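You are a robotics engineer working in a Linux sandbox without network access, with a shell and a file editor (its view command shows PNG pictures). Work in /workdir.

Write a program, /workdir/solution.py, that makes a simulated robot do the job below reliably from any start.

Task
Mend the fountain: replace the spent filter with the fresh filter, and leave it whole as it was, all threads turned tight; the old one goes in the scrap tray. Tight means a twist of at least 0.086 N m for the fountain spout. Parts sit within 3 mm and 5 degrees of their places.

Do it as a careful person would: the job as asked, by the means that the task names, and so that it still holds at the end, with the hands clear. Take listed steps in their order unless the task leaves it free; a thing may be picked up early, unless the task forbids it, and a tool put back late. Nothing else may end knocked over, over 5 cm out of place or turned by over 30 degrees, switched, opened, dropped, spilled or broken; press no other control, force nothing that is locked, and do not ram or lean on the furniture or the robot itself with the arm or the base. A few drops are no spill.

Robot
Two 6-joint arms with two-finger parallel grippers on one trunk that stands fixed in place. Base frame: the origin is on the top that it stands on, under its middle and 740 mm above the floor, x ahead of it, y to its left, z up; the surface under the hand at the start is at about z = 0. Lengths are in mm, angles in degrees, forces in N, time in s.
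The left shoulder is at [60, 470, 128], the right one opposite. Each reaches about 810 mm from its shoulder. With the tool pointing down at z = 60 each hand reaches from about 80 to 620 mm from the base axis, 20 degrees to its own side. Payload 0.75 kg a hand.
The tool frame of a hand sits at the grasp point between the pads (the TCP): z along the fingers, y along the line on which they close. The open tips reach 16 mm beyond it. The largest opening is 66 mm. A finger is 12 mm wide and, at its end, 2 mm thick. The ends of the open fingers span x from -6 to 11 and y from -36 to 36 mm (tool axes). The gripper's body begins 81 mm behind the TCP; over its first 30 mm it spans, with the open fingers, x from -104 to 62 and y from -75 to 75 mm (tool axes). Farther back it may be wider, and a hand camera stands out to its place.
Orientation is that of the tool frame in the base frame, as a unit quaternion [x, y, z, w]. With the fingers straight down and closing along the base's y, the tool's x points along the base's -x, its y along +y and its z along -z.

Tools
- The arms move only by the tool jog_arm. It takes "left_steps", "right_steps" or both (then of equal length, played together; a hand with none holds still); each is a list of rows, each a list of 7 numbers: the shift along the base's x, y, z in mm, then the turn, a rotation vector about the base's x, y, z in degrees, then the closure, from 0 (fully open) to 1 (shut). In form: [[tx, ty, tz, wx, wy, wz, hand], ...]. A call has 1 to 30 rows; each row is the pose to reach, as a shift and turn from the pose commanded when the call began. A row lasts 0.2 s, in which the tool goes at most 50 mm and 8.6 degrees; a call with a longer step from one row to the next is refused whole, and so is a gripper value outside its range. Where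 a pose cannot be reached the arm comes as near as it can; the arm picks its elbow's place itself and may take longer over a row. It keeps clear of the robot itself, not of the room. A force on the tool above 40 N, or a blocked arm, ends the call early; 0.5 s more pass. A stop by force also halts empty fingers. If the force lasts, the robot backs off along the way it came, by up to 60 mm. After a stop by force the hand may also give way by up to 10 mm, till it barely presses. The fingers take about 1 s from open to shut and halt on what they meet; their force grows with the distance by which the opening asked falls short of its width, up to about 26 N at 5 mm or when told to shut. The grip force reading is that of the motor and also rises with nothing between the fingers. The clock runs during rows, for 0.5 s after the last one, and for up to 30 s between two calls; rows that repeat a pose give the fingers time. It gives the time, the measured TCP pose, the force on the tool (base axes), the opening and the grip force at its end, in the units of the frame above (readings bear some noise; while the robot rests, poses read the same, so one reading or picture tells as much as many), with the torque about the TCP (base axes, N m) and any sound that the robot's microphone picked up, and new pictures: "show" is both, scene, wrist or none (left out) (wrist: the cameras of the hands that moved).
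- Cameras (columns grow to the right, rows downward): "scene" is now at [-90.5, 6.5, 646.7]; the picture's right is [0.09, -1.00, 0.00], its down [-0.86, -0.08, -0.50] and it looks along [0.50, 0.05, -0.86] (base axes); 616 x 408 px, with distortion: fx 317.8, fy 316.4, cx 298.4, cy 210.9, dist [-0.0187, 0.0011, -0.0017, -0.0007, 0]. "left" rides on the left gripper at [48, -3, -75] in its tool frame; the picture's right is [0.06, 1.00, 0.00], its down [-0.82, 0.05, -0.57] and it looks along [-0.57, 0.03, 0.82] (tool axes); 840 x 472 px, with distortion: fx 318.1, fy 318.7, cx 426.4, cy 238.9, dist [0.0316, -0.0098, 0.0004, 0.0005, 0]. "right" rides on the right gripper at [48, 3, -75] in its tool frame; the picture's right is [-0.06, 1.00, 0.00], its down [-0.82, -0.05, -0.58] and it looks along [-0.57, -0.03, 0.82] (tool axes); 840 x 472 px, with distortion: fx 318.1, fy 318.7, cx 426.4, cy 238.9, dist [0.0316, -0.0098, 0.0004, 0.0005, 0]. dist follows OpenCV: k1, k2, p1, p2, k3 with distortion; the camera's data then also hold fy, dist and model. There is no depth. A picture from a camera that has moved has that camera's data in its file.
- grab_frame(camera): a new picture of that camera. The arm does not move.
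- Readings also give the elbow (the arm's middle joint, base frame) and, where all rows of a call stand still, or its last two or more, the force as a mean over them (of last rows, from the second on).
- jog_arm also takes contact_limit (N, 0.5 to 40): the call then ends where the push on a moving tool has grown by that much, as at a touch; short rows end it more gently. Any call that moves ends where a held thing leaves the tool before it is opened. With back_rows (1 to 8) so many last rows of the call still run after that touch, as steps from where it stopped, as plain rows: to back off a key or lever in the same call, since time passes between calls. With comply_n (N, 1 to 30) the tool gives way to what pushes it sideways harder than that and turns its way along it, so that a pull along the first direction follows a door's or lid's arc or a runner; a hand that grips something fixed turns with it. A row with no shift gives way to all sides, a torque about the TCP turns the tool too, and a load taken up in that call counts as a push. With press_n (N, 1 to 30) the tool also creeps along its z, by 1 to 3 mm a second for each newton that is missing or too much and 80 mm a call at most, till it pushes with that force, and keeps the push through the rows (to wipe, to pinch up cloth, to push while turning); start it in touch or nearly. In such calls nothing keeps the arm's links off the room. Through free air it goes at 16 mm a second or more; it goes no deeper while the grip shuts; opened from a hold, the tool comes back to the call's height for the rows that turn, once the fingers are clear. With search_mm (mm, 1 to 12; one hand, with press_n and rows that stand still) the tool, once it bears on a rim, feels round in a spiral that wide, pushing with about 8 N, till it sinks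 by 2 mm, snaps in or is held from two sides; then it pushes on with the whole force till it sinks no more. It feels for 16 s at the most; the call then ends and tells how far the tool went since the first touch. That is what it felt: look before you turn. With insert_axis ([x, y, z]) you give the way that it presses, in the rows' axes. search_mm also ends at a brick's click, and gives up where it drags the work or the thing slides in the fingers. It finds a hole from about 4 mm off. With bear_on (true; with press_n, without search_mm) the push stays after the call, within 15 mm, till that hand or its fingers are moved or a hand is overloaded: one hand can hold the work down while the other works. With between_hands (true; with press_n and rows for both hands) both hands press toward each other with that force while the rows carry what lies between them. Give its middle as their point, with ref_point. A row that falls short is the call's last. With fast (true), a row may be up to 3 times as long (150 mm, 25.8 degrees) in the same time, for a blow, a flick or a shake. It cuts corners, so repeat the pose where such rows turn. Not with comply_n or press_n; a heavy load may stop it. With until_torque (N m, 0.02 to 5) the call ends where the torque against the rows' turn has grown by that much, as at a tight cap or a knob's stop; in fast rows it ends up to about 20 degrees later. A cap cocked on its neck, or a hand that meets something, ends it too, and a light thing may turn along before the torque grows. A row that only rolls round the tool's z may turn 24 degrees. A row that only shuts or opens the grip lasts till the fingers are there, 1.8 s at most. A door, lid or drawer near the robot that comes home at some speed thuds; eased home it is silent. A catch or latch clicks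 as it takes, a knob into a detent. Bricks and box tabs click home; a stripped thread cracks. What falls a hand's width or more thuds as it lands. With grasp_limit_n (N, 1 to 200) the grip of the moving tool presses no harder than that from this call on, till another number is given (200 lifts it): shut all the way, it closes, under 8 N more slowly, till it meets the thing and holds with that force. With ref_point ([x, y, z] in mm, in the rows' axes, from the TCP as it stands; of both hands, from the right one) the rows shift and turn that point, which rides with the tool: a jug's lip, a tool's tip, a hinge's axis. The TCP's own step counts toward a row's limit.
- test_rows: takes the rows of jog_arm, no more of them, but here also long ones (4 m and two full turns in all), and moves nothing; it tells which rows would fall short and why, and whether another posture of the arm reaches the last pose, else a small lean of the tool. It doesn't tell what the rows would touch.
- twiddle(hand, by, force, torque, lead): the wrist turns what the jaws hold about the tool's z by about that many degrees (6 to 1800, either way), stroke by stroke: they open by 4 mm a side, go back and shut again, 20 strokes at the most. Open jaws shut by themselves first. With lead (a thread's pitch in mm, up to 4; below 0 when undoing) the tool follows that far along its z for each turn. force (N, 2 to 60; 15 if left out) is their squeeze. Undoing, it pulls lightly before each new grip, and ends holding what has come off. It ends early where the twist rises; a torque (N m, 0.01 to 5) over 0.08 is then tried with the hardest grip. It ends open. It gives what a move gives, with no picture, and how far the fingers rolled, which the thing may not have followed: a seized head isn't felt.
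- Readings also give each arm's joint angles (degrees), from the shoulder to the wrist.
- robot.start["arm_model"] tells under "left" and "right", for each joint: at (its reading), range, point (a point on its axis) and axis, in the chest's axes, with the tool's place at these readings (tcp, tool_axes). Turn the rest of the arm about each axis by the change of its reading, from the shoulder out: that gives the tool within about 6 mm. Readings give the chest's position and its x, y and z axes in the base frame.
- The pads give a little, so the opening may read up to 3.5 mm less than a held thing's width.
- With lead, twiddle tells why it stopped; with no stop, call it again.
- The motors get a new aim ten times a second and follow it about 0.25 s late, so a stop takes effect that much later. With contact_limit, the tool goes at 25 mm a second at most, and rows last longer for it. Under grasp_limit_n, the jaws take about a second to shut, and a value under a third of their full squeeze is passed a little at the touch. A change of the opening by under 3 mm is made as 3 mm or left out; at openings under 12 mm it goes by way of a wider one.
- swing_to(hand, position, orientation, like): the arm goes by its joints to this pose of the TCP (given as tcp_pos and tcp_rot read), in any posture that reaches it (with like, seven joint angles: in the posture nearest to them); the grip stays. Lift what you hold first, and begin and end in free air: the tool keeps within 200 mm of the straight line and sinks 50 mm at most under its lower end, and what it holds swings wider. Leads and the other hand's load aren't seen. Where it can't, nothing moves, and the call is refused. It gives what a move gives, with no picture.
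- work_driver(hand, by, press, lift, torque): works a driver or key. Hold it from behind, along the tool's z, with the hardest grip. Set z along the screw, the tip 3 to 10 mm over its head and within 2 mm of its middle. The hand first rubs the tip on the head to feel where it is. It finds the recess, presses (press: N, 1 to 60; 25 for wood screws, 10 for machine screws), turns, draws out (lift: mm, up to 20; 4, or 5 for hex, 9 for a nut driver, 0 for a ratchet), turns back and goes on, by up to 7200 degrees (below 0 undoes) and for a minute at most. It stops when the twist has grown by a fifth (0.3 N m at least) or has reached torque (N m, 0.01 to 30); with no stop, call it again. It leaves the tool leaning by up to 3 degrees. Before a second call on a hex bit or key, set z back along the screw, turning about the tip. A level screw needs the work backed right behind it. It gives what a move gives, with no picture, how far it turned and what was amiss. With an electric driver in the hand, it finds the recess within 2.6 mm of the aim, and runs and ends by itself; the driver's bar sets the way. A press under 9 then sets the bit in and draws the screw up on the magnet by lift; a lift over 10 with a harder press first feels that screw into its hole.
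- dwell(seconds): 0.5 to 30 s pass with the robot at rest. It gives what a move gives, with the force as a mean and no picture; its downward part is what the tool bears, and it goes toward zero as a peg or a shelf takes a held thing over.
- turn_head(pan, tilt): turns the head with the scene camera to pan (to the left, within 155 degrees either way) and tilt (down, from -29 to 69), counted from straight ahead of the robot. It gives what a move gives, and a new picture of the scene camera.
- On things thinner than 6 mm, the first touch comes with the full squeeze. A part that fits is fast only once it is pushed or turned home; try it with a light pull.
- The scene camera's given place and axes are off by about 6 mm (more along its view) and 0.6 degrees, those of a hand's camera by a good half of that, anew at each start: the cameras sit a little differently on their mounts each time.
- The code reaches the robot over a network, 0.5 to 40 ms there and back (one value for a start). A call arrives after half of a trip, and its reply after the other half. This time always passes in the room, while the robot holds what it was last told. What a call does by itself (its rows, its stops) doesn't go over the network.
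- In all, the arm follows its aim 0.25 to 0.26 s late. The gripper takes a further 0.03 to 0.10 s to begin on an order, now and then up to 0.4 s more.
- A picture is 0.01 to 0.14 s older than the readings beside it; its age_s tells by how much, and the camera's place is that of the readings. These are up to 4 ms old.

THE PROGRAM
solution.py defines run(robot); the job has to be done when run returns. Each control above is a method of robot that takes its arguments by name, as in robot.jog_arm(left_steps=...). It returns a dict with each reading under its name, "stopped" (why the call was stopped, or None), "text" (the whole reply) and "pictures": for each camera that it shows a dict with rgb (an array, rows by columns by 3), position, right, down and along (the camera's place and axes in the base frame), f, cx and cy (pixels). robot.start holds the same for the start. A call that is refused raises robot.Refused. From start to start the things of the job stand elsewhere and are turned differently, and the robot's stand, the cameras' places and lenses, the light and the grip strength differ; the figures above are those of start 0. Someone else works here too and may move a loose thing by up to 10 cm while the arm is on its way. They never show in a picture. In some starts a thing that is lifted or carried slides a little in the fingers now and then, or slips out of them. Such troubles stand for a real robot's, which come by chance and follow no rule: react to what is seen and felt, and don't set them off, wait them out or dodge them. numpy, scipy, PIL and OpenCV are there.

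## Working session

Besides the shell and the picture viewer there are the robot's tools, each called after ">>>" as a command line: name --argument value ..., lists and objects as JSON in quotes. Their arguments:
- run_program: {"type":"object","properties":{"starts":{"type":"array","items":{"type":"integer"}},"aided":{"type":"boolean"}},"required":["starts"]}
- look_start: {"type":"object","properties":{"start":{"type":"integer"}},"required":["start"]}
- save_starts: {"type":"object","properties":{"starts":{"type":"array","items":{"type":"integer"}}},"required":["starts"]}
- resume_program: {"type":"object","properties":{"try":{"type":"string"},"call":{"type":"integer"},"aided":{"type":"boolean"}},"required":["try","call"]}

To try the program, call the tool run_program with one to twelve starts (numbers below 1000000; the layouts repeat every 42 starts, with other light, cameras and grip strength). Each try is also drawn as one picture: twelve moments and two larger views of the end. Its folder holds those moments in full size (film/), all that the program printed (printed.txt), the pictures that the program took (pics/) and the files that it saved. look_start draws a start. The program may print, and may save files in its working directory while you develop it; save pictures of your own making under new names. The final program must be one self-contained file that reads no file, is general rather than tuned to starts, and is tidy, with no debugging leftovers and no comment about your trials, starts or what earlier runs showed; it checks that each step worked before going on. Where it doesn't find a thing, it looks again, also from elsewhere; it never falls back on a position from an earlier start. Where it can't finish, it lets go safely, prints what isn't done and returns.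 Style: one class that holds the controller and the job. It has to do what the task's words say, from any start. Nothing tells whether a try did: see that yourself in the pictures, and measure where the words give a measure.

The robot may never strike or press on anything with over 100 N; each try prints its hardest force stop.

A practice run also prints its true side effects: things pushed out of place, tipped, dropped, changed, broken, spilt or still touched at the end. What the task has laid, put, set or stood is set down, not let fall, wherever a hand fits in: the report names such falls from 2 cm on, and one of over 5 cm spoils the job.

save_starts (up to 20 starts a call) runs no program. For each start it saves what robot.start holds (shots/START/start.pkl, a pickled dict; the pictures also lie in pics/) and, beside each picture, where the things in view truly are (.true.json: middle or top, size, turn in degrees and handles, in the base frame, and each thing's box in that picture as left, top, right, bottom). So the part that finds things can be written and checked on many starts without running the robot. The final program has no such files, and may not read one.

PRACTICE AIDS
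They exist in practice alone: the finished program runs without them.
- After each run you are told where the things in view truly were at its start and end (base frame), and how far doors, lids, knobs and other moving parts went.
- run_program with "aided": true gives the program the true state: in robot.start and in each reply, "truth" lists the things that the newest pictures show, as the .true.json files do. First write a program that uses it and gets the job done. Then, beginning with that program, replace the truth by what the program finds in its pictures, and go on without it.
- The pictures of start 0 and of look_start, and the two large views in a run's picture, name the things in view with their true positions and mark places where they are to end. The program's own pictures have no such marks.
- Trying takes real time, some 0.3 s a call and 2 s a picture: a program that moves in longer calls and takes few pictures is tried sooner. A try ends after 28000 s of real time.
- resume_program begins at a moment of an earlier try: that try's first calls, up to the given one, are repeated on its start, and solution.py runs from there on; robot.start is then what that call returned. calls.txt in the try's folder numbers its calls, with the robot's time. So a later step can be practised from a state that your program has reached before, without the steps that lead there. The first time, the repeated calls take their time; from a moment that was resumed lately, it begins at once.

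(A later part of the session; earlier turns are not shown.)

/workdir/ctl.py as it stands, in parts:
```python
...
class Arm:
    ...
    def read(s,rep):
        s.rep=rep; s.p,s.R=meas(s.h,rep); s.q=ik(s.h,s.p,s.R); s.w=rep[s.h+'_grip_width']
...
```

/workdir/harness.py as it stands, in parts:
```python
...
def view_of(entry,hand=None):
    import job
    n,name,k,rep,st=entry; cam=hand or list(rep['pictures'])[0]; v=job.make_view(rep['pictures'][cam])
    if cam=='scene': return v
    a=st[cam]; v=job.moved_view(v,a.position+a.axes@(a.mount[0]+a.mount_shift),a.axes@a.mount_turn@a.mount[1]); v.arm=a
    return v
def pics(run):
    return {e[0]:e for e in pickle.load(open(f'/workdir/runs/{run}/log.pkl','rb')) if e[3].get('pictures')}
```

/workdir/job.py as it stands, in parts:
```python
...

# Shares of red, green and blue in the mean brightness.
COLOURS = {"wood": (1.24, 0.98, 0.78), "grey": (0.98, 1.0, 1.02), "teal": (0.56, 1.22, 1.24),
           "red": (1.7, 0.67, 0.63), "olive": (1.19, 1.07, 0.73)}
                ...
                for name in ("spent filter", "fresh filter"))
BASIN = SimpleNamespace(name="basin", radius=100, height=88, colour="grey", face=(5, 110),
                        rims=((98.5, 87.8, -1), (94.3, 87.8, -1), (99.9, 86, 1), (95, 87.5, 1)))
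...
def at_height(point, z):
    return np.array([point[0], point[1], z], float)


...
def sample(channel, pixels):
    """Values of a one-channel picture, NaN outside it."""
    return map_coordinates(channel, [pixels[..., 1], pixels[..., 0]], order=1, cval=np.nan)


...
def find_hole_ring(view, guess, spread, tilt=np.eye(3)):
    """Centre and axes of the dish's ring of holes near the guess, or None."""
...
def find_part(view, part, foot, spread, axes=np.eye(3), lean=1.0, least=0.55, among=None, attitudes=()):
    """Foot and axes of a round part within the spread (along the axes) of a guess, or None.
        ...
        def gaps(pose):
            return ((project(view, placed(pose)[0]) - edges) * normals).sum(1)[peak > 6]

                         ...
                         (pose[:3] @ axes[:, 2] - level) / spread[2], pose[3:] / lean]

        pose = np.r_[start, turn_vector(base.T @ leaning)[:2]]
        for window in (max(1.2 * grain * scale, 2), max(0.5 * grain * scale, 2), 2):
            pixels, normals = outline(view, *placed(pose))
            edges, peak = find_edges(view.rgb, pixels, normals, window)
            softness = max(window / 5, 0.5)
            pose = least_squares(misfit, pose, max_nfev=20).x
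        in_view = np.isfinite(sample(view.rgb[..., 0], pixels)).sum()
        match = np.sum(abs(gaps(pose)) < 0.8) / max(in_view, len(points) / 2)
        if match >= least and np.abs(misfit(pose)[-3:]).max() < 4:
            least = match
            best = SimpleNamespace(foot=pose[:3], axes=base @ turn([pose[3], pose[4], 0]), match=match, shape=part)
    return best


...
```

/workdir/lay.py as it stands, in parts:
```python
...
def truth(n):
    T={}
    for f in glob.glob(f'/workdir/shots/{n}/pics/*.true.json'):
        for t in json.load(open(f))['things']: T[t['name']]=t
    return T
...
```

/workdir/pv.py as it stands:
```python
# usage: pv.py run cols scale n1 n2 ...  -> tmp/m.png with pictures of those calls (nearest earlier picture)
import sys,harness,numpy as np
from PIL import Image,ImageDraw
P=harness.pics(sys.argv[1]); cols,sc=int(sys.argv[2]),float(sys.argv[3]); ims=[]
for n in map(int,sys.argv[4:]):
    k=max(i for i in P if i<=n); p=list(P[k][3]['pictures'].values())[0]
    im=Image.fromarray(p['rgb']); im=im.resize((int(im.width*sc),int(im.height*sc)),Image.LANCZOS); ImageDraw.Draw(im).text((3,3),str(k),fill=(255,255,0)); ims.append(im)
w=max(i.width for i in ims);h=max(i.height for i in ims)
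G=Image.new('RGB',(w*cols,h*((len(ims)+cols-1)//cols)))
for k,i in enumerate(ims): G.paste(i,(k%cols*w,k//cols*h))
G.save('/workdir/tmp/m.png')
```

>>> run_program --starts '[112,113,114,115,116,117,118,119]' --aided true

```text
start 112: the program ran to its end; ended at 743 s after 510 calls; force stops 0; side effects: none; picture: runs/043_start112/film.png
truly, at the start (base frame, mm): fountain basin middle [318.0, -35.0, 61.0], turned -126.0 degrees; fresh filter middle [308.0, -242.0, 15.0], turned 137.0 degrees; drinking dish middle [318.0, -35.0, 97.0], turned -126.0 degrees; fountain spout middle [318.0, -35.0, 128.0], turned -126.0 degrees; scrap top [263.0, 226.0, 4.0], turned -63.0 degrees; scrap tray middle [263.0, 226.0, 18.0], turned -63.0 degrees; leaflet middle [584.0, 103.0, 133.0], turned -88.0 degrees
truly, at the end (base frame, mm): fountain basin middle [314.0, -37.0, 61.0], turned -123.0 degrees; filter cage middle [315.0, -36.0, 58.0], turned -124.0 degrees; drinking dish middle [314.0, -36.0, 97.0], turned -123.0 degrees; fountain spout middle [314.0, -37.0, 128.0], turned -13.0 degrees; spent filter middle [263.0, 228.0, 19.0], turned -73.0 degrees; scrap top [263.0, 226.0, 4.0], turned -63.0 degrees; scrap tray middle [263.0, 226.0, 18.0], turned -63.0 degrees
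   !! 158 jog_arm ['heard: thud']
SLIP 158 cage [ 438. -223.  122.] from post 224
Starting again with the cage: the cage is not in the fingers.
   at 158 ['park', 'set_down', 'go2']
   !! 261 jog_arm ['heard: thud']
SLIP 261 fresh filter [ 319. -235.  150.] from post 206
Starting again with the fresh filter: the fresh filter is not in the fingers.
   at 261 ['take_from_table', 'pick', 'rise']
   !! 339 jog_arm ['stopped in row 6 (right hand): the held thing left the tool; the commanded pose is now the measured one']
Starting again with the dish: the dish is not in the fingers.
   at 339 ['take_from_table', 'pick', 'rise']
The spout is tightened with 0.27 N m.
The fountain is whole again with the fresh filter; the spent one is in the tray.

start 113: the program ran to its end; ended at 841 s after 589 calls; force stops 0; side effects: none; picture: runs/043_start113/film.png
truly, at the start (base frame, mm): fountain basin middle [325.0, -56.0, 61.0], turned -58.0 degrees; fresh filter middle [411.0, -287.0, 15.0], turned 34.0 degrees; drinking dish middle [325.0, -56.0, 97.0], turned -58.0 degrees; fountain spout middle [325.0, -56.0, 128.0], turned -58.0 degrees; scrap top [251.0, 383.0, 4.0], turned -98.0 degrees; leaflet middle [584.0, -8.0, 133.0], turned -88.0 degrees; scrap tray middle [251.0, 383.0, 18.0], turned -98.0 degrees
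truly, at the end (base frame, mm): fountain basin middle [322.0, -57.0, 61.0], turned -56.0 degrees; drinking dish middle [322.0, -56.0, 97.0], turned -55.0 degrees; fountain spout middle [322.0, -57.0, 128.0], turned 56.0 degrees; spent filter middle [252.0, 384.0, 19.0], turned -38.0 degrees; scrap top [252.0, 383.0, 4.0], turned -98.0 degrees; scrap tray middle [252.0, 383.0, 18.0], turned -98.0 degrees
SLIP 266 cage [ 335. -153.  176.] from post 99
Starting again with the cage: the cage is not in the fingers.
   at 266 ['put_on_post', 'visit_fountain', 'look_round']
SLIP 424 dish [323. -53. 136.] from post 3
Starting again with the dish: the dish is not in the fingers.
   at 424 ['put_on_post', 'bed_dish', 'line_up']
The spout is tightened with 0.26 N m.
The fountain is whole again with the fresh filter; the spent one is in the tray.

start 114: the program ran to its end; ended at 803 s after 543 calls; force stops 0; side effects: none; picture: runs/043_start114/film.png
truly, at the start (base frame, mm): fountain basin middle [335.0, 32.0, 61.0], turned -54.0 degrees; fresh filter middle [415.0, -229.0, 15.0], turned 59.0 degrees; drinking dish middle [335.0, 32.0, 97.0], turned -54.0 degrees; fountain spout middle [335.0, 32.0, 128.0], turned -54.0 degrees; scrap top [428.0, 272.0, 4.0], turned -83.0 degrees; scrap tray middle [428.0, 272.0, 18.0], turned -83.0 degrees; leaflet middle [602.0, -45.0, 133.0], turned -91.0 degrees
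truly, at the end (base frame, mm): fountain basin middle [335.0, 32.0, 61.0], turned -54.0 degrees; drinking dish middle [335.0, 33.0, 97.0], turned -53.0 degrees; fountain spout middle [335.0, 32.0, 128.0], turned 58.0 degrees; spent filter middle [427.0, 271.0, 19.0], turned 11.0 degrees; scrap top [428.0, 272.0, 4.0], turned -83.0 degrees; scrap tray middle [428.0, 272.0, 18.0], turned -83.0 degrees
SLIP 179 cage [324.  24. 174.] from post 1
Starting again with the cage: the cage is not in the fingers.
   at 179 ['take_from_post', 'rise', 'go2']
   !! 261 jog_arm ['heard: thud']
SLIP 261 fresh filter [ 415. -220.  115.] from post 261
Starting again with the fresh filter: the fresh filter is not in the fingers.
   at 261 ['take_from_table', 'pick', 'rise']
Starting again with the fresh filter: it is no longer where it was.
   at 274 ['take_from_table', 'pick', 'close_in']
The spout is tightened with 0.25 N m.
The fountain is whole again with the fresh filter; the spent one is in the tray.

start 115: the program ran to its end; ended at 1076 s after 780 calls; force stops 0; side effects: none; picture: runs/043_start115/film.png
truly, at the start (base frame, mm): fountain basin middle [333.0, 71.0, 61.0], turned -83.0 degrees; fresh filter middle [327.0, -205.0, 15.0], turned -84.0 degrees; drinking dish middle [333.0, 71.0, 97.0], turned -83.0 degrees; fountain spout middle [333.0, 71.0, 128.0], turned -83.0 degrees; scrap top [254.0, 379.0, 4.0], turned -103.0 degrees; scrap tray middle [254.0, 379.0, 18.0], turned -103.0 degrees; leaflet middle [580.0, 70.0, 133.0], turned -88.0 degrees
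truly, at the end (base frame, mm): fountain basin middle [332.0, 76.0, 61.0], turned -82.0 degrees; drinking dish middle [332.0, 75.0, 97.0], turned -99.0 degrees; fountain spout middle [332.0, 76.0, 128.0], turned 29.0 degrees; spent filter middle [252.0, 377.0, 19.0], turned -38.0 degrees; scrap top [253.0, 379.0, 4.0], turned -103.0 degrees; scrap tray middle [253.0, 379.0, 18.0], turned -103.0 degrees
SLIP 173 cage [351. 137. 176.] from post 71
Starting again with the cage: the cage is not in the fingers.
   at 173 ['park', 'set_down', 'travel']
SLIP 399 cage [397. 285.  99.] from post 225
Starting again with the cage: the cage is not in the fingers.
   at 399 ['take_from_table', 'pick', 'rise']
Starting again with the dish: the dish does not sit on its seat.
   at 613 ['put_on_post', 'check_seat']
The spout is tightened with 0.26 N m.
The fountain is whole again with the fresh filter; the spent one is in the tray.

start 116: the program ran to its end; ended at 769 s after 549 calls; force stops 0; side effects: none; picture: runs/043_start116/film.png
truly, at the start (base frame, mm): fountain basin middle [243.0, 27.0, 61.0], turned -91.0 degrees; fresh filter middle [224.0, -245.0, 15.0], turned -7.0 degrees; drinking dish middle [243.0, 27.0, 97.0], turned -91.0 degrees; fountain spout middle [243.0, 27.0, 128.0], turned -91.0 degrees; scrap top [252.0, 286.0, 4.0], turned -123.0 degrees; scrap tray middle [252.0, 286.0, 18.0], turned -123.0 degrees; leaflet middle [596.0, -50.0, 133.0], turned -85.0 degrees
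truly, at the end (base frame, mm): fountain basin middle [243.0, 28.0, 61.0], turned -90.0 degrees; drinking dish middle [244.0, 28.0, 97.0], turned -90.0 degrees; fountain spout middle [243.0, 28.0, 128.0], turned 21.0 degrees; spent filter middle [251.0, 287.0, 19.0], turned -57.0 degrees; scrap top [252.0, 286.0, 4.0], turned -123.0 degrees; scrap tray middle [252.0, 286.0, 18.0], turned -123.0 degrees
   !! 140 jog_arm ['heard: thud']
SLIP 140 dish [476. 313. 145.] from post 374
Starting again with the dish: the dish is not in the fingers.
   at 140 ['park', 'set_down', 'go2']
SLIP 277 fresh filter [240.  36. 118.] from post 4
Starting again with the fresh filter: the fresh filter is not in the fingers.
   at 277 ['put_on_post', 'lower', 'go2']
The spout is tightened with 0.25 N m.
The fountain is whole again with the fresh filter; the spent one is in the tray.

start 117: the program ran to its end; ended at 526 s after 304 calls; force stops 0; side effects: fn spent was dropped, not set down; picture: runs/043_start117/film.png
truly, at the start (base frame, mm): fountain basin middle [283.0, 32.0, 61.0], turned -137.0 degrees; fresh filter middle [258.0, -176.0, 15.0], turned 5.0 degrees; drinking dish middle [283.0, 32.0, 97.0], turned -137.0 degrees; fountain spout middle [283.0, 32.0, 128.0], turned -137.0 degrees; scrap top [379.0, 352.0, 4.0], turned -86.0 degrees; leaflet middle [548.0, -28.0, 133.0], turned -92.0 degrees; scrap tray middle [379.0, 352.0, 18.0], turned -86.0 degrees
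truly, at the end (base frame, mm): fountain basin middle [283.0, 32.0, 61.0], turned -137.0 degrees; fresh filter middle [258.0, -176.0, 15.0], turned 5.0 degrees; filter cage middle [279.0, 501.0, 18.0], turned -66.0 degrees; drinking dish middle [125.0, 204.0, 16.0], turned -151.0 degrees; fountain spout middle [301.0, 204.0, 16.0], turned -141.0 degrees; spent filter middle [368.0, 119.0, 22.0], turned -104.0 degrees; scrap top [379.0, 352.0, 4.0], turned -86.0 degrees; scrap tray middle [379.0, 352.0, 18.0], turned -86.0 degrees
   !! 185 jog_arm ['heard: thud']
SLIP 185 spent filter [316. 143. 189.] from post 112
Starting again with the spent filter: the spent filter is not in the fingers.
   at 185 ['put_in_tray', 'visit_tray', 'look_round']
Starting again with the spent filter: the left hand cannot get at the spent filter.
   at 193 ['take_from_table', 'stand_up', 'pick']
Starting again with the spent filter: the left hand cannot get at the spent filter.
   at 211 ['take_from_table', 'stand_up', 'pick']
Starting again with the spent filter: the left hand cannot get at the spent filter.
   at 229 ['take_from_table', 'stand_up', 'pick']
Starting again with the spent filter: the left hand cannot get at the spent filter.
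   at 248 ['take_from_table', 'stand_up', 'pick']
Starting again with the spent filter: the left hand cannot get at the spent filter.
   at 266 ['take_from_table', 'stand_up', 'pick']
Starting again with the spent filter: the left hand cannot get at the spent filter.
   at 285 ['take_from_table', 'stand_up', 'pick']
Starting again with the spent filter: the left hand cannot get at the spent filter.
   at 303 ['take_from_table', 'stand_up', 'pick']
Stopped: the spent filter does not get to the tray. Not done: spent filter to the tray, fresh filter to the post, cage to the post, dish to the post, spout to the post

start 118: the program ran to its end; ended at 1029 s after 638 calls; force stops 0; side effects: fn spent was dropped, not set down; picture: runs/043_start118/film.png
truly, at the start (base frame, mm): fountain basin middle [260.0, 98.0, 61.0], turned -106.0 degrees; fresh filter middle [336.0, -324.0, 15.0], turned -35.0 degrees; drinking dish middle [260.0, 98.0, 97.0], turned -106.0 degrees; fountain spout middle [260.0, 98.0, 128.0], turned -106.0 degrees; scrap top [317.0, 367.0, 4.0], turned -75.0 degrees; scrap tray middle [317.0, 367.0, 18.0], turned -75.0 degrees; leaflet middle [554.0, 54.0, 133.0], turned -78.0 degrees
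truly, at the end (base frame, mm): fountain basin middle [260.0, 98.0, 61.0], turned -106.0 degrees; fresh filter middle [260.0, 97.0, 55.0], turned -118.0 degrees; filter cage middle [498.0, 362.0, 18.0], turned -88.0 degrees; drinking dish middle [53.0, 217.0, 16.0], turned -135.0 degrees; fountain spout middle [458.0, 467.0, 16.0], turned -52.0 degrees; spent filter middle [319.0, 374.0, 19.0], turned -105.0 degrees; scrap top [317.0, 367.0, 4.0], turned -75.0 degrees; scrap tray middle [317.0, 367.0, 18.0], turned -75.0 degrees
SLIP 159 cage [276. 104. 176.] from post 9
Starting again with the cage: the cage is not in the fingers.
   at 159 ['park', 'set_down', 'travel']
   !! 241 jog_arm ['heard: thud']
SLIP 241 spent filter [326. 375. 210.] from post 279
Starting again with the spent filter: the spent filter is not in the fingers.
   at 241 ['put_in_tray', 'visit_tray', 'look_round']
Starting again with the cage: the fountain is not in sight.
   at 334 ['put_on_post', 'visit_fountain']
Starting again with the cage: the fountain is not in sight.
   at 374 ['put_on_post', 'visit_fountain']
Starting again with the cage: the fountain is not in sight.
   at 414 ['put_on_post', 'visit_fountain']
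Starting again with the cage: the fountain is not in sight.
   at 453 ['put_on_post', 'visit_fountain']
Starting again with the cage: the fountain is not in sight.
   at 507 ['put_on_post', 'visit_fountain']
Starting again with the cage: the fountain is not in sight.
   at 547 ['put_on_post', 'visit_fountain']
Starting again with the cage: the fountain is not in sight.
   at 585 ['put_on_post', 'visit_fountain']
Starting again with the cage: the fountain is not in sight.
   at 624 ['put_on_post', 'visit_fountain']
Stopped: the cage does not get to the post. Not done: cage to the post, dish to the post, spout to the post

start 119: the program ran to its end; ended at 810 s after 549 calls; force stops 0; side effects: none; picture: runs/043_start119/film.png
truly, at the start (base frame, mm): fountain basin middle [260.0, -47.0, 61.0], turned -147.0 degrees; fresh filter middle [287.0, -280.0, 15.0], turned -140.0 degrees; drinking dish middle [260.0, -47.0, 97.0], turned -147.0 degrees; fountain spout middle [260.0, -47.0, 128.0], turned -147.0 degrees; scrap top [207.0, 232.0, 4.0], turned -115.0 degrees; leaflet middle [535.0, -84.0, 133.0], turned -92.0 degrees; scrap tray middle [207.0, 232.0, 18.0], turned -115.0 degrees
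truly, at the end (base frame, mm): fountain basin middle [259.0, -47.0, 61.0], turned -146.0 degrees; fresh filter middle [259.0, -47.0, 55.0], turned -116.0 degrees; filter cage middle [258.0, -48.0, 58.0], turned -46.0 degrees; drinking dish middle [259.0, -48.0, 97.0], turned -147.0 degrees; fountain spout middle [259.0, -47.0, 128.0], turned -34.0 degrees; spent filter middle [211.0, 231.0, 19.0], turned 124.0 degrees; scrap top [207.0, 232.0, 4.0], turned -115.0 degrees; scrap tray middle [207.0, 232.0, 18.0], turned -115.0 degrees
   !! 161 jog_arm ['heard: thud']
SLIP 161 cage [ 348. -307.  175.] from post 276
Starting again with the cage: the cage is not in the fingers.
   at 161 ['park', 'set_down', 'travel']
   !! 282 jog_arm ['heard: thud']
SLIP 282 cage [ 368. -352.  149.] from post 325
Starting again with the cage: the cage is not in the fingers.
   at 282 ['take_from_table', 'pick', 'rise']
   !! 396 jog_arm ['stopped in row 4 (right hand): the held thing left the tool; the commanded pose is now the measured one']
Starting again with the dish: the dish is not in the fingers.
   at 396 ['take_from_table', 'pick', 'rise']
The spout is tightened with 0.26 N m.
The fountain is whole again with the fresh filter; the spent one is in the tray.
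```

```bash
cd /workdir && grep -n "" runs/043_start118/debug.txt | sed -n 22,62p | cut -c1-200; python - <<'E'
import harness
P=harness.pics('043_start118'); print([k for k in P if 285<k<345])
P=harness.pics('043_start117'); print([k for k in P if 180<k<200])
E
tail -12 runs/043_start117/debug.txt | cut -c1-200
```

```text
22:185 stand [500. 368.   0.] (np.float64(76.94833465788872), 0.0) 38.108371085022775
23:192 set down cage 0.615115011726914
24:200 loose cage (array([480.88, 332.18,   0.08]), array([-0.  ,  0.01,  1.  ]), np.float64(0.7888888888888889))
25:202 loose cage (array([481.03, 332.45,   0.36]), array([-0.,  0.,  1.]), np.float64(0.7674418604651163))
26:202 take cage [481.03 332.45   0.36] 86.90846702074191 16.16009052264274 None 0.0 None
27:220 set down cage -0.03237869707174923
28:     T fountain basin [260.0, 98.0, 61.0] yaw -106.0 tilt 0 [0.0, 123.0]
29:     T filter cage [497.0, 362.0, 18.0] yaw -85.0 tilt 0 [0.0, 36.0]
30:== checkpoint 226 before spent filter tray
31:241 LOST spent filter [332.34 398.26 212.07] 58.0
32:241 None
33:257 tray [324. 372.   4.] 105 4.2406185741788365
34:     T fountain basin [260.0, 98.0, 61.0] yaw -106.0 tilt 0 [0.0, 123.0]
35:     T spent filter [319.0, 374.0, 19.0] yaw -105.0 tilt 0 [4.0, 34.0]
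36:== checkpoint 257 before fresh filter post
37:260 loose fresh filter (array([ 334.52, -325.18,    0.83]), array([0., 0., 1.]), np.float64(0.7394957983193278))
38:260 take fresh filter [ 334.52 -325.18    0.83] 27.813774796706472 136.6675650785916 None 0.0 None
39:277 set down fresh filter -0.569075114463196
40:286 loose fresh filter (array([162.15, -44.12,   0.66]), array([-0.01, -0.  ,  1.  ]), np.float64(0.7107438016528925))
41:286 take fresh filter [162.15 -44.12   0.66] 71.23810757874438 45.52160941961604 None 0.0 None
42:300 over post fresh filter [  0.66   0.06 128.64] [ 2.49  0.01 30.92] [1.21 0.27]
43:302 entered [ -0.25  -0.46 113.23]
44:305 seated fresh filter 39.99288466298951
45:310 seat fresh filter (array([ 0.16, -1.58, 40.05]), array([-0.24, -0.04,  0.  ]))
46:     T fountain basin [260.0, 98.0, 61.0] yaw -106.0 tilt 0 [0.0, 123.0]
47:     T fresh filter [260.0, 97.0, 55.0] yaw -118.0 tilt 0 [40.0, 70.0]
48:== checkpoint 310 before cage post
49:312 loose cage (array([501.87, 366.63,   0.59]), array([0., 0., 1.]), np.float64(0.8372093023255814))
50:312 take cage [501.87 366.63   0.59] 76.83301316885445 35.82931776732918 None 0.0 None
51:334 None
52:342 set down cage -0.15356394127800854
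53:352 loose cage (array([500.88, 368.23,   0.46]), array([0., 0., 1.]), np.float64(0.7890625))
54:352 take cage [500.88 368.23   0.46] 77.00239758853462 37.78150012758832 None 0.0 None
55:374 None
56:381 set down cage 0.07699959277515944
57:391 loose cage (array([501.08, 368.52,   0.58]), array([-0.,  0.,  1.]), np.float64(0.7906976744186046))
58:391 take cage [501.08 368.52   0.58] 77.04294520525772 37.90859718518194 None 0.0 None
59:414 None
60:421 set down cage -0.08497823085535572
61:431 loose cage (array([502.34, 367.56,   0.49]), array([-0.,  0.,  1.]), np.float64(0.7906976744186046))
62:431 take cage [502.34 367.56   0.49] 76.9603165352534 36.348288337814935 None 0.0 None
[286, 290, 293, 298, 300, 302, 310, 312, 316, 319, 324, 326, 328, 330, 332, 334, 336]
[189, 191, 193, 197, 199]
285 loose spent filter (array([372.22, 122.72,  -1.8 ]), array([-0.97,  0.24,  0.  ]), np.float64(0.8629032258064516))
285 take spent filter [372.22 122.72  -1.8 ] 256.3199776126642 -13.984381091438294 (90,) 0 29
285 None
291 tray [380. 356.   4.] 95 0.0
293 loose spent filter None
295 loose spent filter None
297 loose spent filter None
299 loose spent filter None
301 loose spent filter None
303 loose spent filter (array([372.5 , 122.81,  -1.42]), array([-0.97,  0.23,  0.01]), np.float64(0.8888888888888888))
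303 take spent filter [372.5  122.81  -1.42] 256.533825513625 -14.125348990994397 (90,) 0 29
303 None
```

```bash
cd /workdir && python pv.py 043_start118 3 0.5 293 310 324 326 328 330 332 334 336
```

```text
(no output)
```

View /workdir/tmp/m.png

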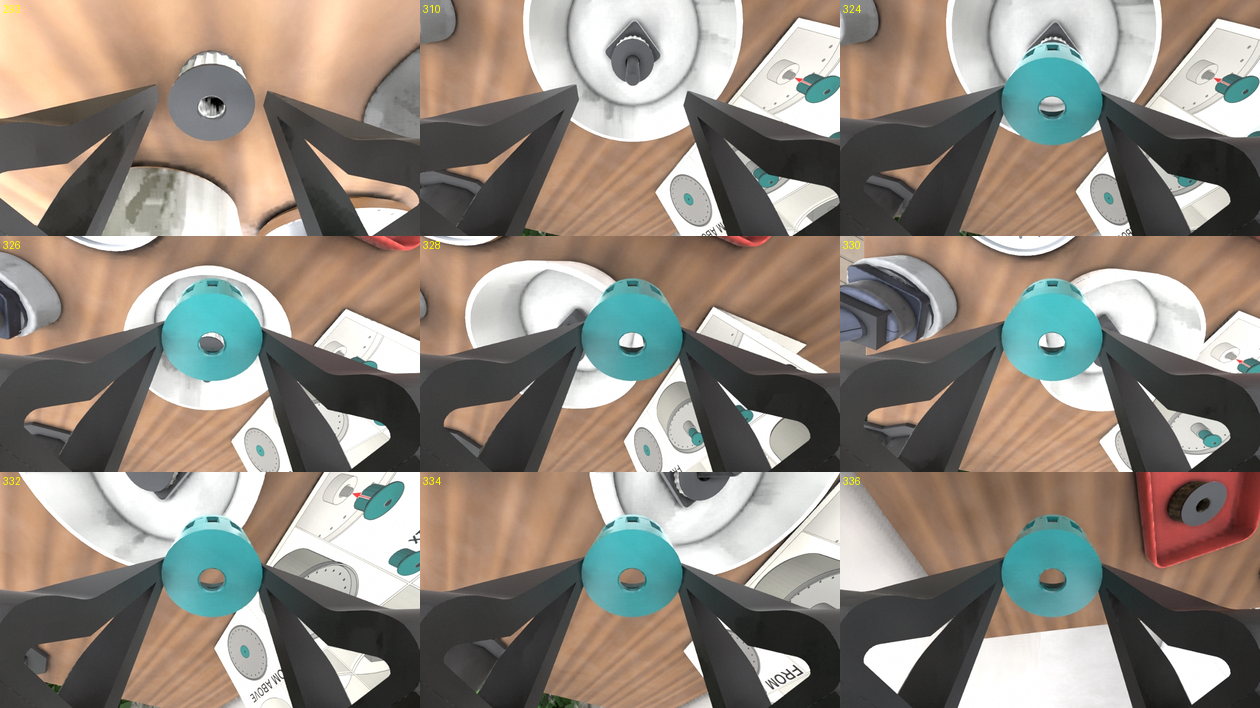

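```bash
cd /workdir && ls runs/*/log.pkl | wc -l && ls runs/*/log.pkl | sed 's/runs.//; s/.log.pkl//' | tr '\n' ' ' && cat > mk_basin.py <<'E'
# collect views of the open basin from above (with truth) into tmp/basin/*.pkl
import harness,job,pickle,glob,os,numpy as np
os.makedirs('tmp/basin',exist_ok=True)
for f in sorted(glob.glob('runs/03[78]*/log.pkl')+glob.glob('runs/043*/log.pkl')):
    run=f.split('/')[1]; out=[]; truth={}
    for e in pickle.load(open(f,'rb')):
        for t in e[3].get('truth',[]) or []: truth[t['name']]=t
        if not e[3].get('pictures') or 'scene' in e[3]['pictures']: continue
        b,d=truth.get('fountain basin'),truth.get('drinking dish')
        if not b or not d or np.linalg.norm(np.array(b['centre'][:2])-d['centre'][:2])<150: continue
        v=harness.view_of(e); a=v.arm
        if a.held and a.held.part.name=='dish': continue
        if np.linalg.norm(a.position[:2]-b['centre'][:2])>12 or a.position[2]<125: continue
        out.append(dict(n=e[0],rgb=v.rgb.astype(np.uint8),position=v.position,axes=v.axes,lens=v.lens,dist=v.dist,balance=a.balance,held=a.held and a.held.part.name,z=a.position[2],basin=b['centre']))
    pickle.dump(out,open(f'tmp/basin/{run}.pkl','wb'))
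E
python mk_basin.py; cat > t_basin.py <<'E'
import job,pickle,glob,sys,numpy as np
from types import SimpleNamespace as NS
np.set_printoptions(precision=2,suppress=True,linewidth=200)
for f in sorted(glob.glob('tmp/basin/*.pkl')):
    ms=[];off=[];br=[]
    for d in pickle.load(open(f,'rb')):
        v=NS(rgb=d['rgb'].astype(np.float32)*d['balance'],position=d['position'],axes=d['axes'],lens=d['lens'],dist=d['dist'])
        g=job.at_height(d['basin'],0); s=job.find_part(v,job.BASIN,g,(20,20,1.5),least=0.05)
        ms.append(s.match if s else 0); off.append(s.foot-g if s else [99,99,99]); br.append((d['rgb'].min(2)>250).mean())
    if ms: off=np.array(off); print(f[10:-4],len(ms),'match min/med %.2f %.2f'%(min(ms),np.median(ms)),'blown %.2f'%np.median(br),'dev',abs(off-np.median(off,0)).max(0))
E
python t_basin.py
```

```text
57
012_start0 012_start40 012_start6 012_start9 017_start0 019_start0 020_start0 021_start0 022_start0 027_start21 027_start30 027_start37 027_start38 027_start39 027_start41 028_start21 028_start30 028_start40 028_start42 028_start43 028_start44 028_start45 028_start47 028_start48 028_start63 028_start72 028_start9 029_start42 030_start42 031_start42 032_start42 033_start42 034_start41 035_start41 037_start43 037_start49 038_start60 038_start61 038_start62 038_start64 038_start65 038_start66 038_start67 038_start68 038_start69 038_start70 039_start67 040_start67 041_start64 043_start112 043_start113 043_start114 043_start115 043_start116 043_start117 043_start118 043_start119 037_start43 15 match min/med 0.11 0.72 blown 0.00 dev [10.36 18.78  1.13]
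037_start49 1 match min/med 0.73 0.73 blown 0.00 dev [0. 0. 0.]
038_start60 18 match min/med 0.13 0.79 blown 0.00 dev [3.3  9.15 1.16]
038_start61 10 match min/med 0.17 0.76 blown 0.05 dev [2.7  8.78 1.46]
038_start62 12 match min/med 0.14 0.70 blown 0.00 dev [ 7.21 12.42  1.07]
038_start64 22 match min/med 0.13 0.81 blown 0.00 dev [5.23 9.54 0.36]
038_start65 18 match min/med 0.10 0.75 blown 0.00 dev [ 9.56 26.3   1.72]
038_start66 12 match min/med 0.17 0.75 blown 0.00 dev [25.69 23.65  2.57]
038_start67 22 match min/med 0.09 0.12 blown 0.00 dev [23.35 18.26  2.03]
038_start68 12 match min/med 0.17 0.72 blown 0.00 dev [18.05 24.88  1.68]
038_start69 11 match min/med 0.15 0.73 blown 0.01 dev [4.58 8.07 1.52]
038_start70 11 match min/med 0.12 0.79 blown 0.00 dev [ 9.42 12.82  1.49]
043_start112 9 match min/med 0.09 0.79 blown 0.02 dev [15.91 17.83  1.39]
043_start113 14 match min/med 0.11 0.69 blown 0.00 dev [10.52 11.24  0.93]
043_start114 2 match min/med 0.71 0.76 blown 0.00 dev [0.06 0.03 0.06]
043_start115 14 match min/med 0.11 0.74 blown 0.00 dev [10.25 15.74  0.97]
043_start116 23 match min/med 0.13 0.71 blown 0.00 dev [ 3.63 10.49  0.8 ]
043_start117 9 match min/med 0.81 0.82 blown 0.00 dev [0.14 0.12 0.2 ]
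043_start118 24 match min/med 0.07 0.46 blown 0.06 dev [27.63 20.07  1.13]
043_start119 13 match min/med 0.18 0.79 blown 0.00 dev [26.55 24.81  1.98]
```

```bash
cd /workdir
cat > t_basin2.py <<'E'
import job,pickle,glob,sys,numpy as np,cv2
from types import SimpleNamespace as NS
np.set_printoptions(precision=2,suppress=True,linewidth=200)
# drop the views in which the dish is on
for f in sorted(glob.glob('tmp/basin/*.pkl')):
    keep=[]
    for d in pickle.load(open(f,'rb')):
        v=NS(rgb=d['rgb'].astype(np.float32)*d['balance'],position=d['position'],axes=d['axes'],lens=d['lens'],dist=d['dist'])
        r=job.find_hole_ring(v,job.at_height(d['basin'],91),20)
        if not (r and r.count>=7): keep.append(d)
    pickle.dump(keep,open(f,'wb'))
for d in pickle.load(open('tmp/basin/043_start118.pkl','rb'))[:14]:
    v=NS(rgb=d['rgb'].astype(np.float32)*d['balance'],position=d['position'],axes=d['axes'],lens=d['lens'],dist=d['dist'])
    g=job.at_height(d['basin'],0); s=job.find_part(v,job.BASIN,g,(20,20,1.5),least=0.05)
    print(d['n'],d['held'],round(d['z']),s and (round(s.match,2),s.foot-g),d['balance'])
E
python t_basin2.py; python t_basin.py
```

```text
147 None 176 (np.float64(0.5), array([6.58, 5.44, 1.12])) [0.98 1.   1.02]
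163 None 176 (np.float64(0.11), array([-19.76, -14.7 ,  -0.45])) [0.98 1.   1.02]
169 None 175 (np.float64(0.1), array([-21.29, -11.73,   0.79])) [0.98 1.   1.02]
228 None 175 (np.float64(0.82), array([6.34, 5.3 , 0.73])) [0.98 1.   1.02]
245 None 177 (np.float64(0.44), array([6.58, 5.19, 1.25])) [0.98 1.   1.02]
298 fresh filter 172 (np.float64(0.55), array([6.59, 5.37, 1.05])) [0.98 1.   1.02]
300 fresh filter 160 (np.float64(0.5), array([6.33, 5.24, 0.93])) [0.98 1.   1.02]
302 fresh filter 144 (np.float64(0.64), array([6.58, 5.37, 0.69])) [0.98 1.   1.02]
310 None 174 (np.float64(0.49), array([6.27, 4.8 , 1.04])) [0.98 1.   1.02]
324 cage 176 (np.float64(0.11), array([ 0.65, 15.19,  0.18])) [0.98 1.   1.02]
350 None 175 (np.float64(0.83), array([6.43, 5.54, 0.81])) [0.98 1.   1.02]
364 cage 176 (np.float64(0.13), array([ 0.47, 15.98,  0.17])) [0.98 1.   1.02]
389 None 175 (np.float64(0.48), array([5.88, 5.43, 0.91])) [0.98 1.   1.02]
404 cage 174 (np.float64(0.12), array([ 0.36, 16.45,  0.3 ])) [0.98 1.   1.02]
037_start43 15 match min/med 0.11 0.72 blown 0.00 dev [10.36 18.78  1.13]
037_start49 1 match min/med 0.73 0.73 blown 0.00 dev [0. 0. 0.]
038_start60 18 match min/med 0.13 0.79 blown 0.00 dev [3.3  9.15 1.16]
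038_start61 10 match min/med 0.17 0.76 blown 0.05 dev [2.7  8.78 1.46]
038_start62 12 match min/med 0.14 0.70 blown 0.00 dev [ 7.21 12.42  1.07]
038_start64 22 match min/med 0.13 0.81 blown 0.00 dev [5.23 9.54 0.36]
038_start65 18 match min/med 0.10 0.75 blown 0.00 dev [ 9.56 26.3   1.72]
038_start66 12 match min/med 0.17 0.75 blown 0.00 dev [25.69 23.65  2.57]
038_start67 22 match min/med 0.09 0.12 blown 0.00 dev [23.35 18.26  2.03]
038_start68 12 match min/med 0.17 0.72 blown 0.00 dev [18.05 24.88  1.68]
038_start69 11 match min/med 0.15 0.73 blown 0.01 dev [4.58 8.07 1.52]
038_start70 11 match min/med 0.12 0.79 blown 0.00 dev [ 9.42 12.82  1.49]
043_start112 9 match min/med 0.09 0.79 blown 0.02 dev [15.91 17.83  1.39]
043_start113 14 match min/med 0.11 0.69 blown 0.00 dev [10.52 11.24  0.93]
043_start114 2 match min/med 0.71 0.76 blown 0.00 dev [0.06 0.03 0.06]
043_start115 14 match min/med 0.11 0.74 blown 0.00 dev [10.25 15.74  0.97]
043_start116 23 match min/med 0.13 0.71 blown 0.00 dev [ 3.63 10.49  0.8 ]
043_start117 9 match min/med 0.81 0.82 blown 0.00 dev [0.14 0.12 0.2 ]
043_start118 24 match min/med 0.07 0.46 blown 0.06 dev [27.63 20.07  1.13]
043_start119 13 match min/med 0.18 0.79 blown 0.00 dev [26.55 24.81  1.98]
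```

```bash
cd /workdir && cat > t_basin.py <<'E'
import job,pickle,glob,sys,numpy as np,collections
from types import SimpleNamespace as NS
np.set_printoptions(precision=2,suppress=True,linewidth=200)
R=collections.defaultdict(list)
for f in sorted(glob.glob('tmp/basin/*.pkl')):
    rows=[]
    for d in pickle.load(open(f,'rb')):
        v=NS(rgb=d['rgb'].astype(np.float32)*d['balance'],position=d['position'],axes=d['axes'],lens=d['lens'],dist=d['dist'])
        g=job.at_height(d['basin'],0); s=job.find_part(v,job.BASIN,g+[3,-2,0],(20,20,1.5),least=0.05)
        rows.append((d,s.match if s else 0,s.foot-g if s else np.full(3,99.)))
    good=[r[2] for r in rows if r[1]>0.6]
    if not good: continue
    ref=np.median(good,0)
    for d,m,o in rows: R[(str(d['held']),int(d['z']>165))].append((m,np.linalg.norm((o-ref)[:2]),f[14:-4]+'#'+str(d['n'])))
for k,v in sorted(R.items()):
    a=np.array([x[:2] for x in v]); ok=a[:,1]<3
    print(k,len(v),'right',ok.sum(),'match of right: min %.2f p10 %.2f med %.2f'%tuple(np.percentile(a[ok,0],[0,10,50])) if ok.any() else '','err p50 %.2f max %.2f'%tuple(np.percentile(a[ok,1],[50,100])) if ok.any() else '','| wrong: max match %.2f'%a[~ok,0].max() if (~ok).any() else '',[x[2] for x in v if x[1]>=3][:5])
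E
python t_basin.py
```

```text
('None', 1) 153 right 131 match of right: min 0.31 p10 0.78 med 0.80 err p50 0.24 max 1.90 | wrong: max match 0.82 ['start61#178', 'start65#249', 'start66#172', 'start67#148', 'start67#173']
('cage', 0) 22 right 6 match of right: min 0.31 p10 0.31 med 0.35 err p50 2.63 max 2.88 | wrong: max match 0.31 ['start43#310', 'start60#434', 'start60#438', 'start61#331', 'start61#335']
('cage', 1) 35 right 0   | wrong: max match 0.28 ['start43#278', 'start43#289', 'start43#293', 'start43#303', 'start60#417']
('fresh filter', 0) 40 right 34 match of right: min 0.51 p10 0.67 med 0.69 err p50 0.25 max 1.21 | wrong: max match 0.72 ['start116#248', 'start116#251', 'start116#255', 'start116#262', 'start116#273']
('fresh filter', 1) 22 right 21 match of right: min 0.54 p10 0.62 med 0.71 err p50 0.21 max 0.64 | wrong: max match 0.72 ['start116#244']
```

```bash
cd /workdir && for face in "(5,110)" "(70,10)" "(90,75)" "(85,40)"; do echo "face $face"; python - <<E
import job
job.BASIN.face=$face
exec(open('t_basin.py').read())
E
done 2>&1 | cut -c1-230
```

```text
face (5,110)
('None', 1) 153 right 131 match of right: min 0.31 p10 0.78 med 0.80 err p50 0.24 max 1.90 | wrong: max match 0.82 ['start61#178', 'start65#249', 'start66#172', 'start67#148', 'start67#173']
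('cage', 0) 22 right 6 match of right: min 0.31 p10 0.31 med 0.35 err p50 2.63 max 2.88 | wrong: max match 0.31 ['start43#310', 'start60#434', 'start60#438', 'start61#331', 'start61#335']
('cage', 1) 35 right 0   | wrong: max match 0.28 ['start43#278', 'start43#289', 'start43#293', 'start43#303', 'start60#417']
('fresh filter', 0) 40 right 34 match of right: min 0.51 p10 0.67 med 0.69 err p50 0.25 max 1.21 | wrong: max match 0.72 ['start116#248', 'start116#251', 'start116#255', 'start116#262', 'start116#273']
('fresh filter', 1) 22 right 21 match of right: min 0.54 p10 0.62 med 0.71 err p50 0.21 max 0.64 | wrong: max match 0.72 ['start116#244']
face (70,10)
('None', 1) 153 right 149 match of right: min 0.44 p10 0.78 med 0.80 err p50 0.23 max 1.99 | wrong: max match 0.81 ['start61#178', 'start65#249', 'start66#172', 'start67#252']
('cage', 0) 22 right 22 match of right: min 0.29 p10 0.65 med 0.70 err p50 0.26 max 2.83  []
('cage', 1) 35 right 32 match of right: min 0.38 p10 0.49 med 0.60 err p50 0.27 max 0.91 | wrong: max match 0.31 ['start113#346', 'start118#404', 'start118#614']
('fresh filter', 0) 40 right 32 match of right: min 0.51 p10 0.67 med 0.69 err p50 0.21 max 1.69 | wrong: max match 0.73 ['start67#242', 'start67#244', 'start116#248', 'start116#251', 'start116#255']
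('fresh filter', 1) 22 right 20 match of right: min 0.54 p10 0.62 med 0.71 err p50 0.18 max 1.15 | wrong: max match 0.72 ['start67#231', 'start116#244']
face (90,75)
('None', 1) 153 right 149 match of right: min 0.44 p10 0.78 med 0.80 err p50 0.23 max 1.99 | wrong: max match 0.81 ['start61#178', 'start65#249', 'start66#172', 'start67#252']
('cage', 0) 22 right 22 match of right: min 0.59 p10 0.65 med 0.70 err p50 0.26 max 1.89  []
('cage', 1) 35 right 34 match of right: min 0.39 p10 0.49 med 0.60 err p50 0.28 max 0.91 | wrong: max match 0.33 ['start115#474']
('fresh filter', 0) 40 right 32 match of right: min 0.51 p10 0.67 med 0.69 err p50 0.21 max 1.69 | wrong: max match 0.73 ['start67#242', 'start67#244', 'start116#248', 'start116#251', 'start116#255']
('fresh filter', 1) 22 right 20 match of right: min 0.54 p10 0.62 med 0.71 err p50 0.17 max 1.15 | wrong: max match 0.72 ['start67#231', 'start116#244']
face (85,40)
('None', 1) 153 right 149 match of right: min 0.44 p10 0.78 med 0.80 err p50 0.22 max 1.99 | wrong: max match 0.81 ['start61#178', 'start65#249', 'start66#172', 'start67#252']
('cage', 0) 22 right 19 match of right: min 0.30 p10 0.58 med 0.70 err p50 0.27 max 2.78 | wrong: max match 0.33 ['start113#378', 'start115#490', 'start115#498']
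('cage', 1) 35 right 32 match of right: min 0.39 p10 0.49 med 0.59 err p50 0.30 max 1.08 | wrong: max match 0.25 ['start113#361', 'start113#364', 'start115#474']
('fresh filter', 0) 40 right 32 match of right: min 0.51 p10 0.67 med 0.69 err p50 0.21 max 1.69 | wrong: max match 0.73 ['start67#242', 'start67#244', 'start116#248', 'start116#251', 'start116#255']
('fresh filter', 1) 22 right 20 match of right: min 0.54 p10 0.62 med 0.71 err p50 0.21 max 1.15 | wrong: max match 0.72 ['start67#231', 'start116#244']
```

```bash
cd /workdir && python - <<'E'
s=open('job.py').read()
def rep(a,b):
    global s
    assert s.count(a)==1,(s.count(a),a)
    s=s.replace(a,b)
rep('''colour="grey", face=(5, 110),''','''colour="grey", face=(90, 75),''')
rep('''        in_view = np.isfinite(sample(view.rgb[..., 0], pixels)).sum()
        match = np.sum(abs(gaps(pose)) < 0.8) / max(in_view, len(points) / 2)
''','''        visible = np.sum(sample(view.rgb[..., 1], pixels) < WASHED_OUT)
        match = np.sum(abs(gaps(pose)) < 0.8) / max(visible, len(points) / 2)
''')
rep('''# Shares of red, green and blue in the mean brightness.
''','''WASHED_OUT = 245.0
# Shares of red, green and blue in the mean brightness.
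''')
open('job.py','w').write(s)
E
sed -i 's/>12 or a.position\[2\]<125/>135 or a.position[2]<125/; s/z=a.position\[2\],/z=a.position[2],side=np.linalg.norm(a.position[:2]-b["centre"][:2])>14,/' mk_basin.py && python mk_basin.py && python t_basin2.py >/dev/null
cat > t_basin.py <<'E'
import job,pickle,glob,sys,numpy as np,collections
from types import SimpleNamespace as NS
gain,spread=float(sys.argv[1]),float(sys.argv[2]); rng=np.random.default_rng(0)
R=collections.defaultdict(list)
for f in sorted(glob.glob('tmp/basin/*.pkl'))[::1 if spread<50 else 3]:
    rows=[]
    for d in pickle.load(open(f,'rb')):
        v=NS(rgb=np.minimum(d['rgb'].astype(np.float32)*gain,255)*d['balance'],position=d['position'],axes=d['axes'],lens=d['lens'],dist=d['dist'])
        g=job.at_height(d['basin'],0); s=job.find_part(v,job.BASIN,g+np.r_[rng.uniform(-.3,.3,2)*spread,0],(spread,spread,1.5),least=0.05)
        rows.append((d,s.match if s else 0,s.foot-g if s else np.full(3,99.)))
    good=[r[2] for r in rows if r[1]>0.5]
    if not good: continue
    ref=np.median(good,0)
    for d,m,o in rows: R[(str(d['held'])[:5],'side' if d['side'] else 'high' if d['z']>165 else 'low')].append((m,np.linalg.norm((o-ref)[:2]),f[19:-4]+'#'+str(d['n'])))
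for k,v in sorted(R.items()):
    a=np.array([x[:2] for x in v]); ok=a[:,1]<5
    print(k,len(v),'right',ok.sum(),'match min %.2f p10 %.2f med %.2f'%tuple(np.percentile(a[ok,0],[0,10,50])) if ok.any() else '','err p50 %.2f p90 %.2f'%tuple(np.percentile(a[ok,1],[50,90])) if ok.any() else '','| wrong:',[(x[2],round(float(x[0]),2),int(x[1])) for x in sorted(v,reverse=True) if x[1]>=5][:4])
E
(python t_basin.py 1 20 > tmp/b1.txt & python t_basin.py 1.3 20 > tmp/b2.txt & wait); python t_basin.py 1 110 > tmp/b3.txt; tail -n 20 tmp/b[123].txt | cut -c1-220
```

```text
==> tmp/b1.txt <==
('None', 'high') 157 right 154 match min 0.61 p10 0.79 med 0.81 err p50 0.26 p90 0.60 | wrong: [('65#249', 0.81, 5), ('67#252', 0.79, 6), ('61#178', 0.79, 9)]
('None', 'side') 269 right 262 match min 0.41 p10 0.58 med 0.68 err p50 0.41 p90 0.80 | wrong: [('49#175', 0.8, 17), ('117#293', 0.0, 136), ('117#275', 0.0, 136), ('117#256', 0.0, 136)]
('cage', 'high') 38 right 38 match min 0.23 p10 0.54 med 0.64 err p50 0.32 p90 0.62 | wrong: []
('cage', 'low') 26 right 26 match min 0.59 p10 0.68 med 0.71 err p50 0.26 p90 0.49 | wrong: []
('cage', 'side') 81 right 64 match min 0.40 p10 0.42 med 0.51 err p50 0.75 p90 1.79 | wrong: [('118#547', 0.22, 29), ('118#507', 0.21, 29), ('118#624', 0.21, 29), ('118#585', 0.21, 31)]
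('fresh', 'high') 22 right 20 match min 0.57 p10 0.65 med 0.72 err p50 0.30 p90 0.45 | wrong: [('116#244', 0.72, 6), ('67#231', 0.65, 6)]
('fresh', 'low') 47 right 39 match min 0.64 p10 0.67 med 0.70 err p50 0.23 p90 0.53 | wrong: [('67#242', 0.73, 5), ('116#262', 0.71, 7), ('116#248', 0.71, 6), ('116#251', 0.71, 6)]
('fresh', 'side') 4 right 4 match min 0.68 p10 0.69 med 0.70 err p50 0.18 p90 0.29 | wrong: []

==> tmp/b2.txt <==
('None', 'high') 157 right 154 match min 0.49 p10 0.56 med 0.83 err p50 0.31 p90 0.62 | wrong: [('61#178', 0.94, 9), ('67#252', 0.85, 6), ('65#249', 0.82, 5)]
('None', 'side') 269 right 262 match min 0.28 p10 0.60 med 0.79 err p50 0.45 p90 0.92 | wrong: [('49#175', 1.01, 17), ('117#293', 0.0, 136), ('117#275', 0.0, 136), ('117#256', 0.0, 136)]
('cage', 'high') 38 right 36 match min 0.25 p10 0.41 med 0.63 err p50 0.26 p90 0.66 | wrong: [('113#346', 0.24, 8), ('118#537', 0.24, 5)]
('cage', 'low') 26 right 26 match min 0.48 p10 0.62 med 0.74 err p50 0.24 p90 0.57 | wrong: []
('cage', 'side') 81 right 64 match min 0.36 p10 0.38 med 0.49 err p50 0.89 p90 1.59 | wrong: [('118#334', 0.26, 27), ('118#507', 0.24, 29), ('118#547', 0.24, 28), ('118#624', 0.23, 29)]
('fresh', 'high') 22 right 20 match min 0.47 p10 0.53 med 0.75 err p50 0.29 p90 0.51 | wrong: [('116#244', 0.79, 6), ('67#231', 0.7, 5)]
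('fresh', 'low') 47 right 39 match min 0.46 p10 0.54 med 0.74 err p50 0.23 p90 0.64 | wrong: [('67#242', 0.82, 5), ('116#262', 0.72, 7), ('116#248', 0.71, 6), ('116#273', 0.71, 6)]
('fresh', 'side') 4 right 4 match min 0.73 p10 0.73 med 0.75 err p50 0.17 p90 0.30 | wrong: []

==> tmp/b3.txt <==
('None', 'high') 51 right 49 match min 0.59 p10 0.77 med 0.81 err p50 0.25 p90 0.52 | wrong: [('65#249', 0.81, 5), ('61#178', 0.79, 9)]
('None', 'side') 20 right 20 match min 0.41 p10 0.57 med 0.74 err p50 0.70 p90 1.05 | wrong: []
('cage', 'high') 21 right 21 match min 0.50 p10 0.55 med 0.65 err p50 0.34 p90 0.58 | wrong: []
('cage', 'low') 9 right 9 match min 0.67 p10 0.68 med 0.70 err p50 0.39 p90 0.74 | wrong: []
('cage', 'side') 54 right 38 match min 0.40 p10 0.41 med 0.50 err p50 0.74 p90 1.77 | wrong: [('118#332', 0.25, 129), ('118#414', 0.22, 133), ('118#624', 0.21, 32), ('118#374', 0.2, 26)]
('fresh', 'high') 8 right 8 match min 0.65 p10 0.69 med 0.72 err p50 0.38 p90 0.47 | wrong: []
('fresh', 'low') 19 right 19 match min 0.65 p10 0.67 med 0.70 err p50 0.19 p90 0.43 | wrong: []
```

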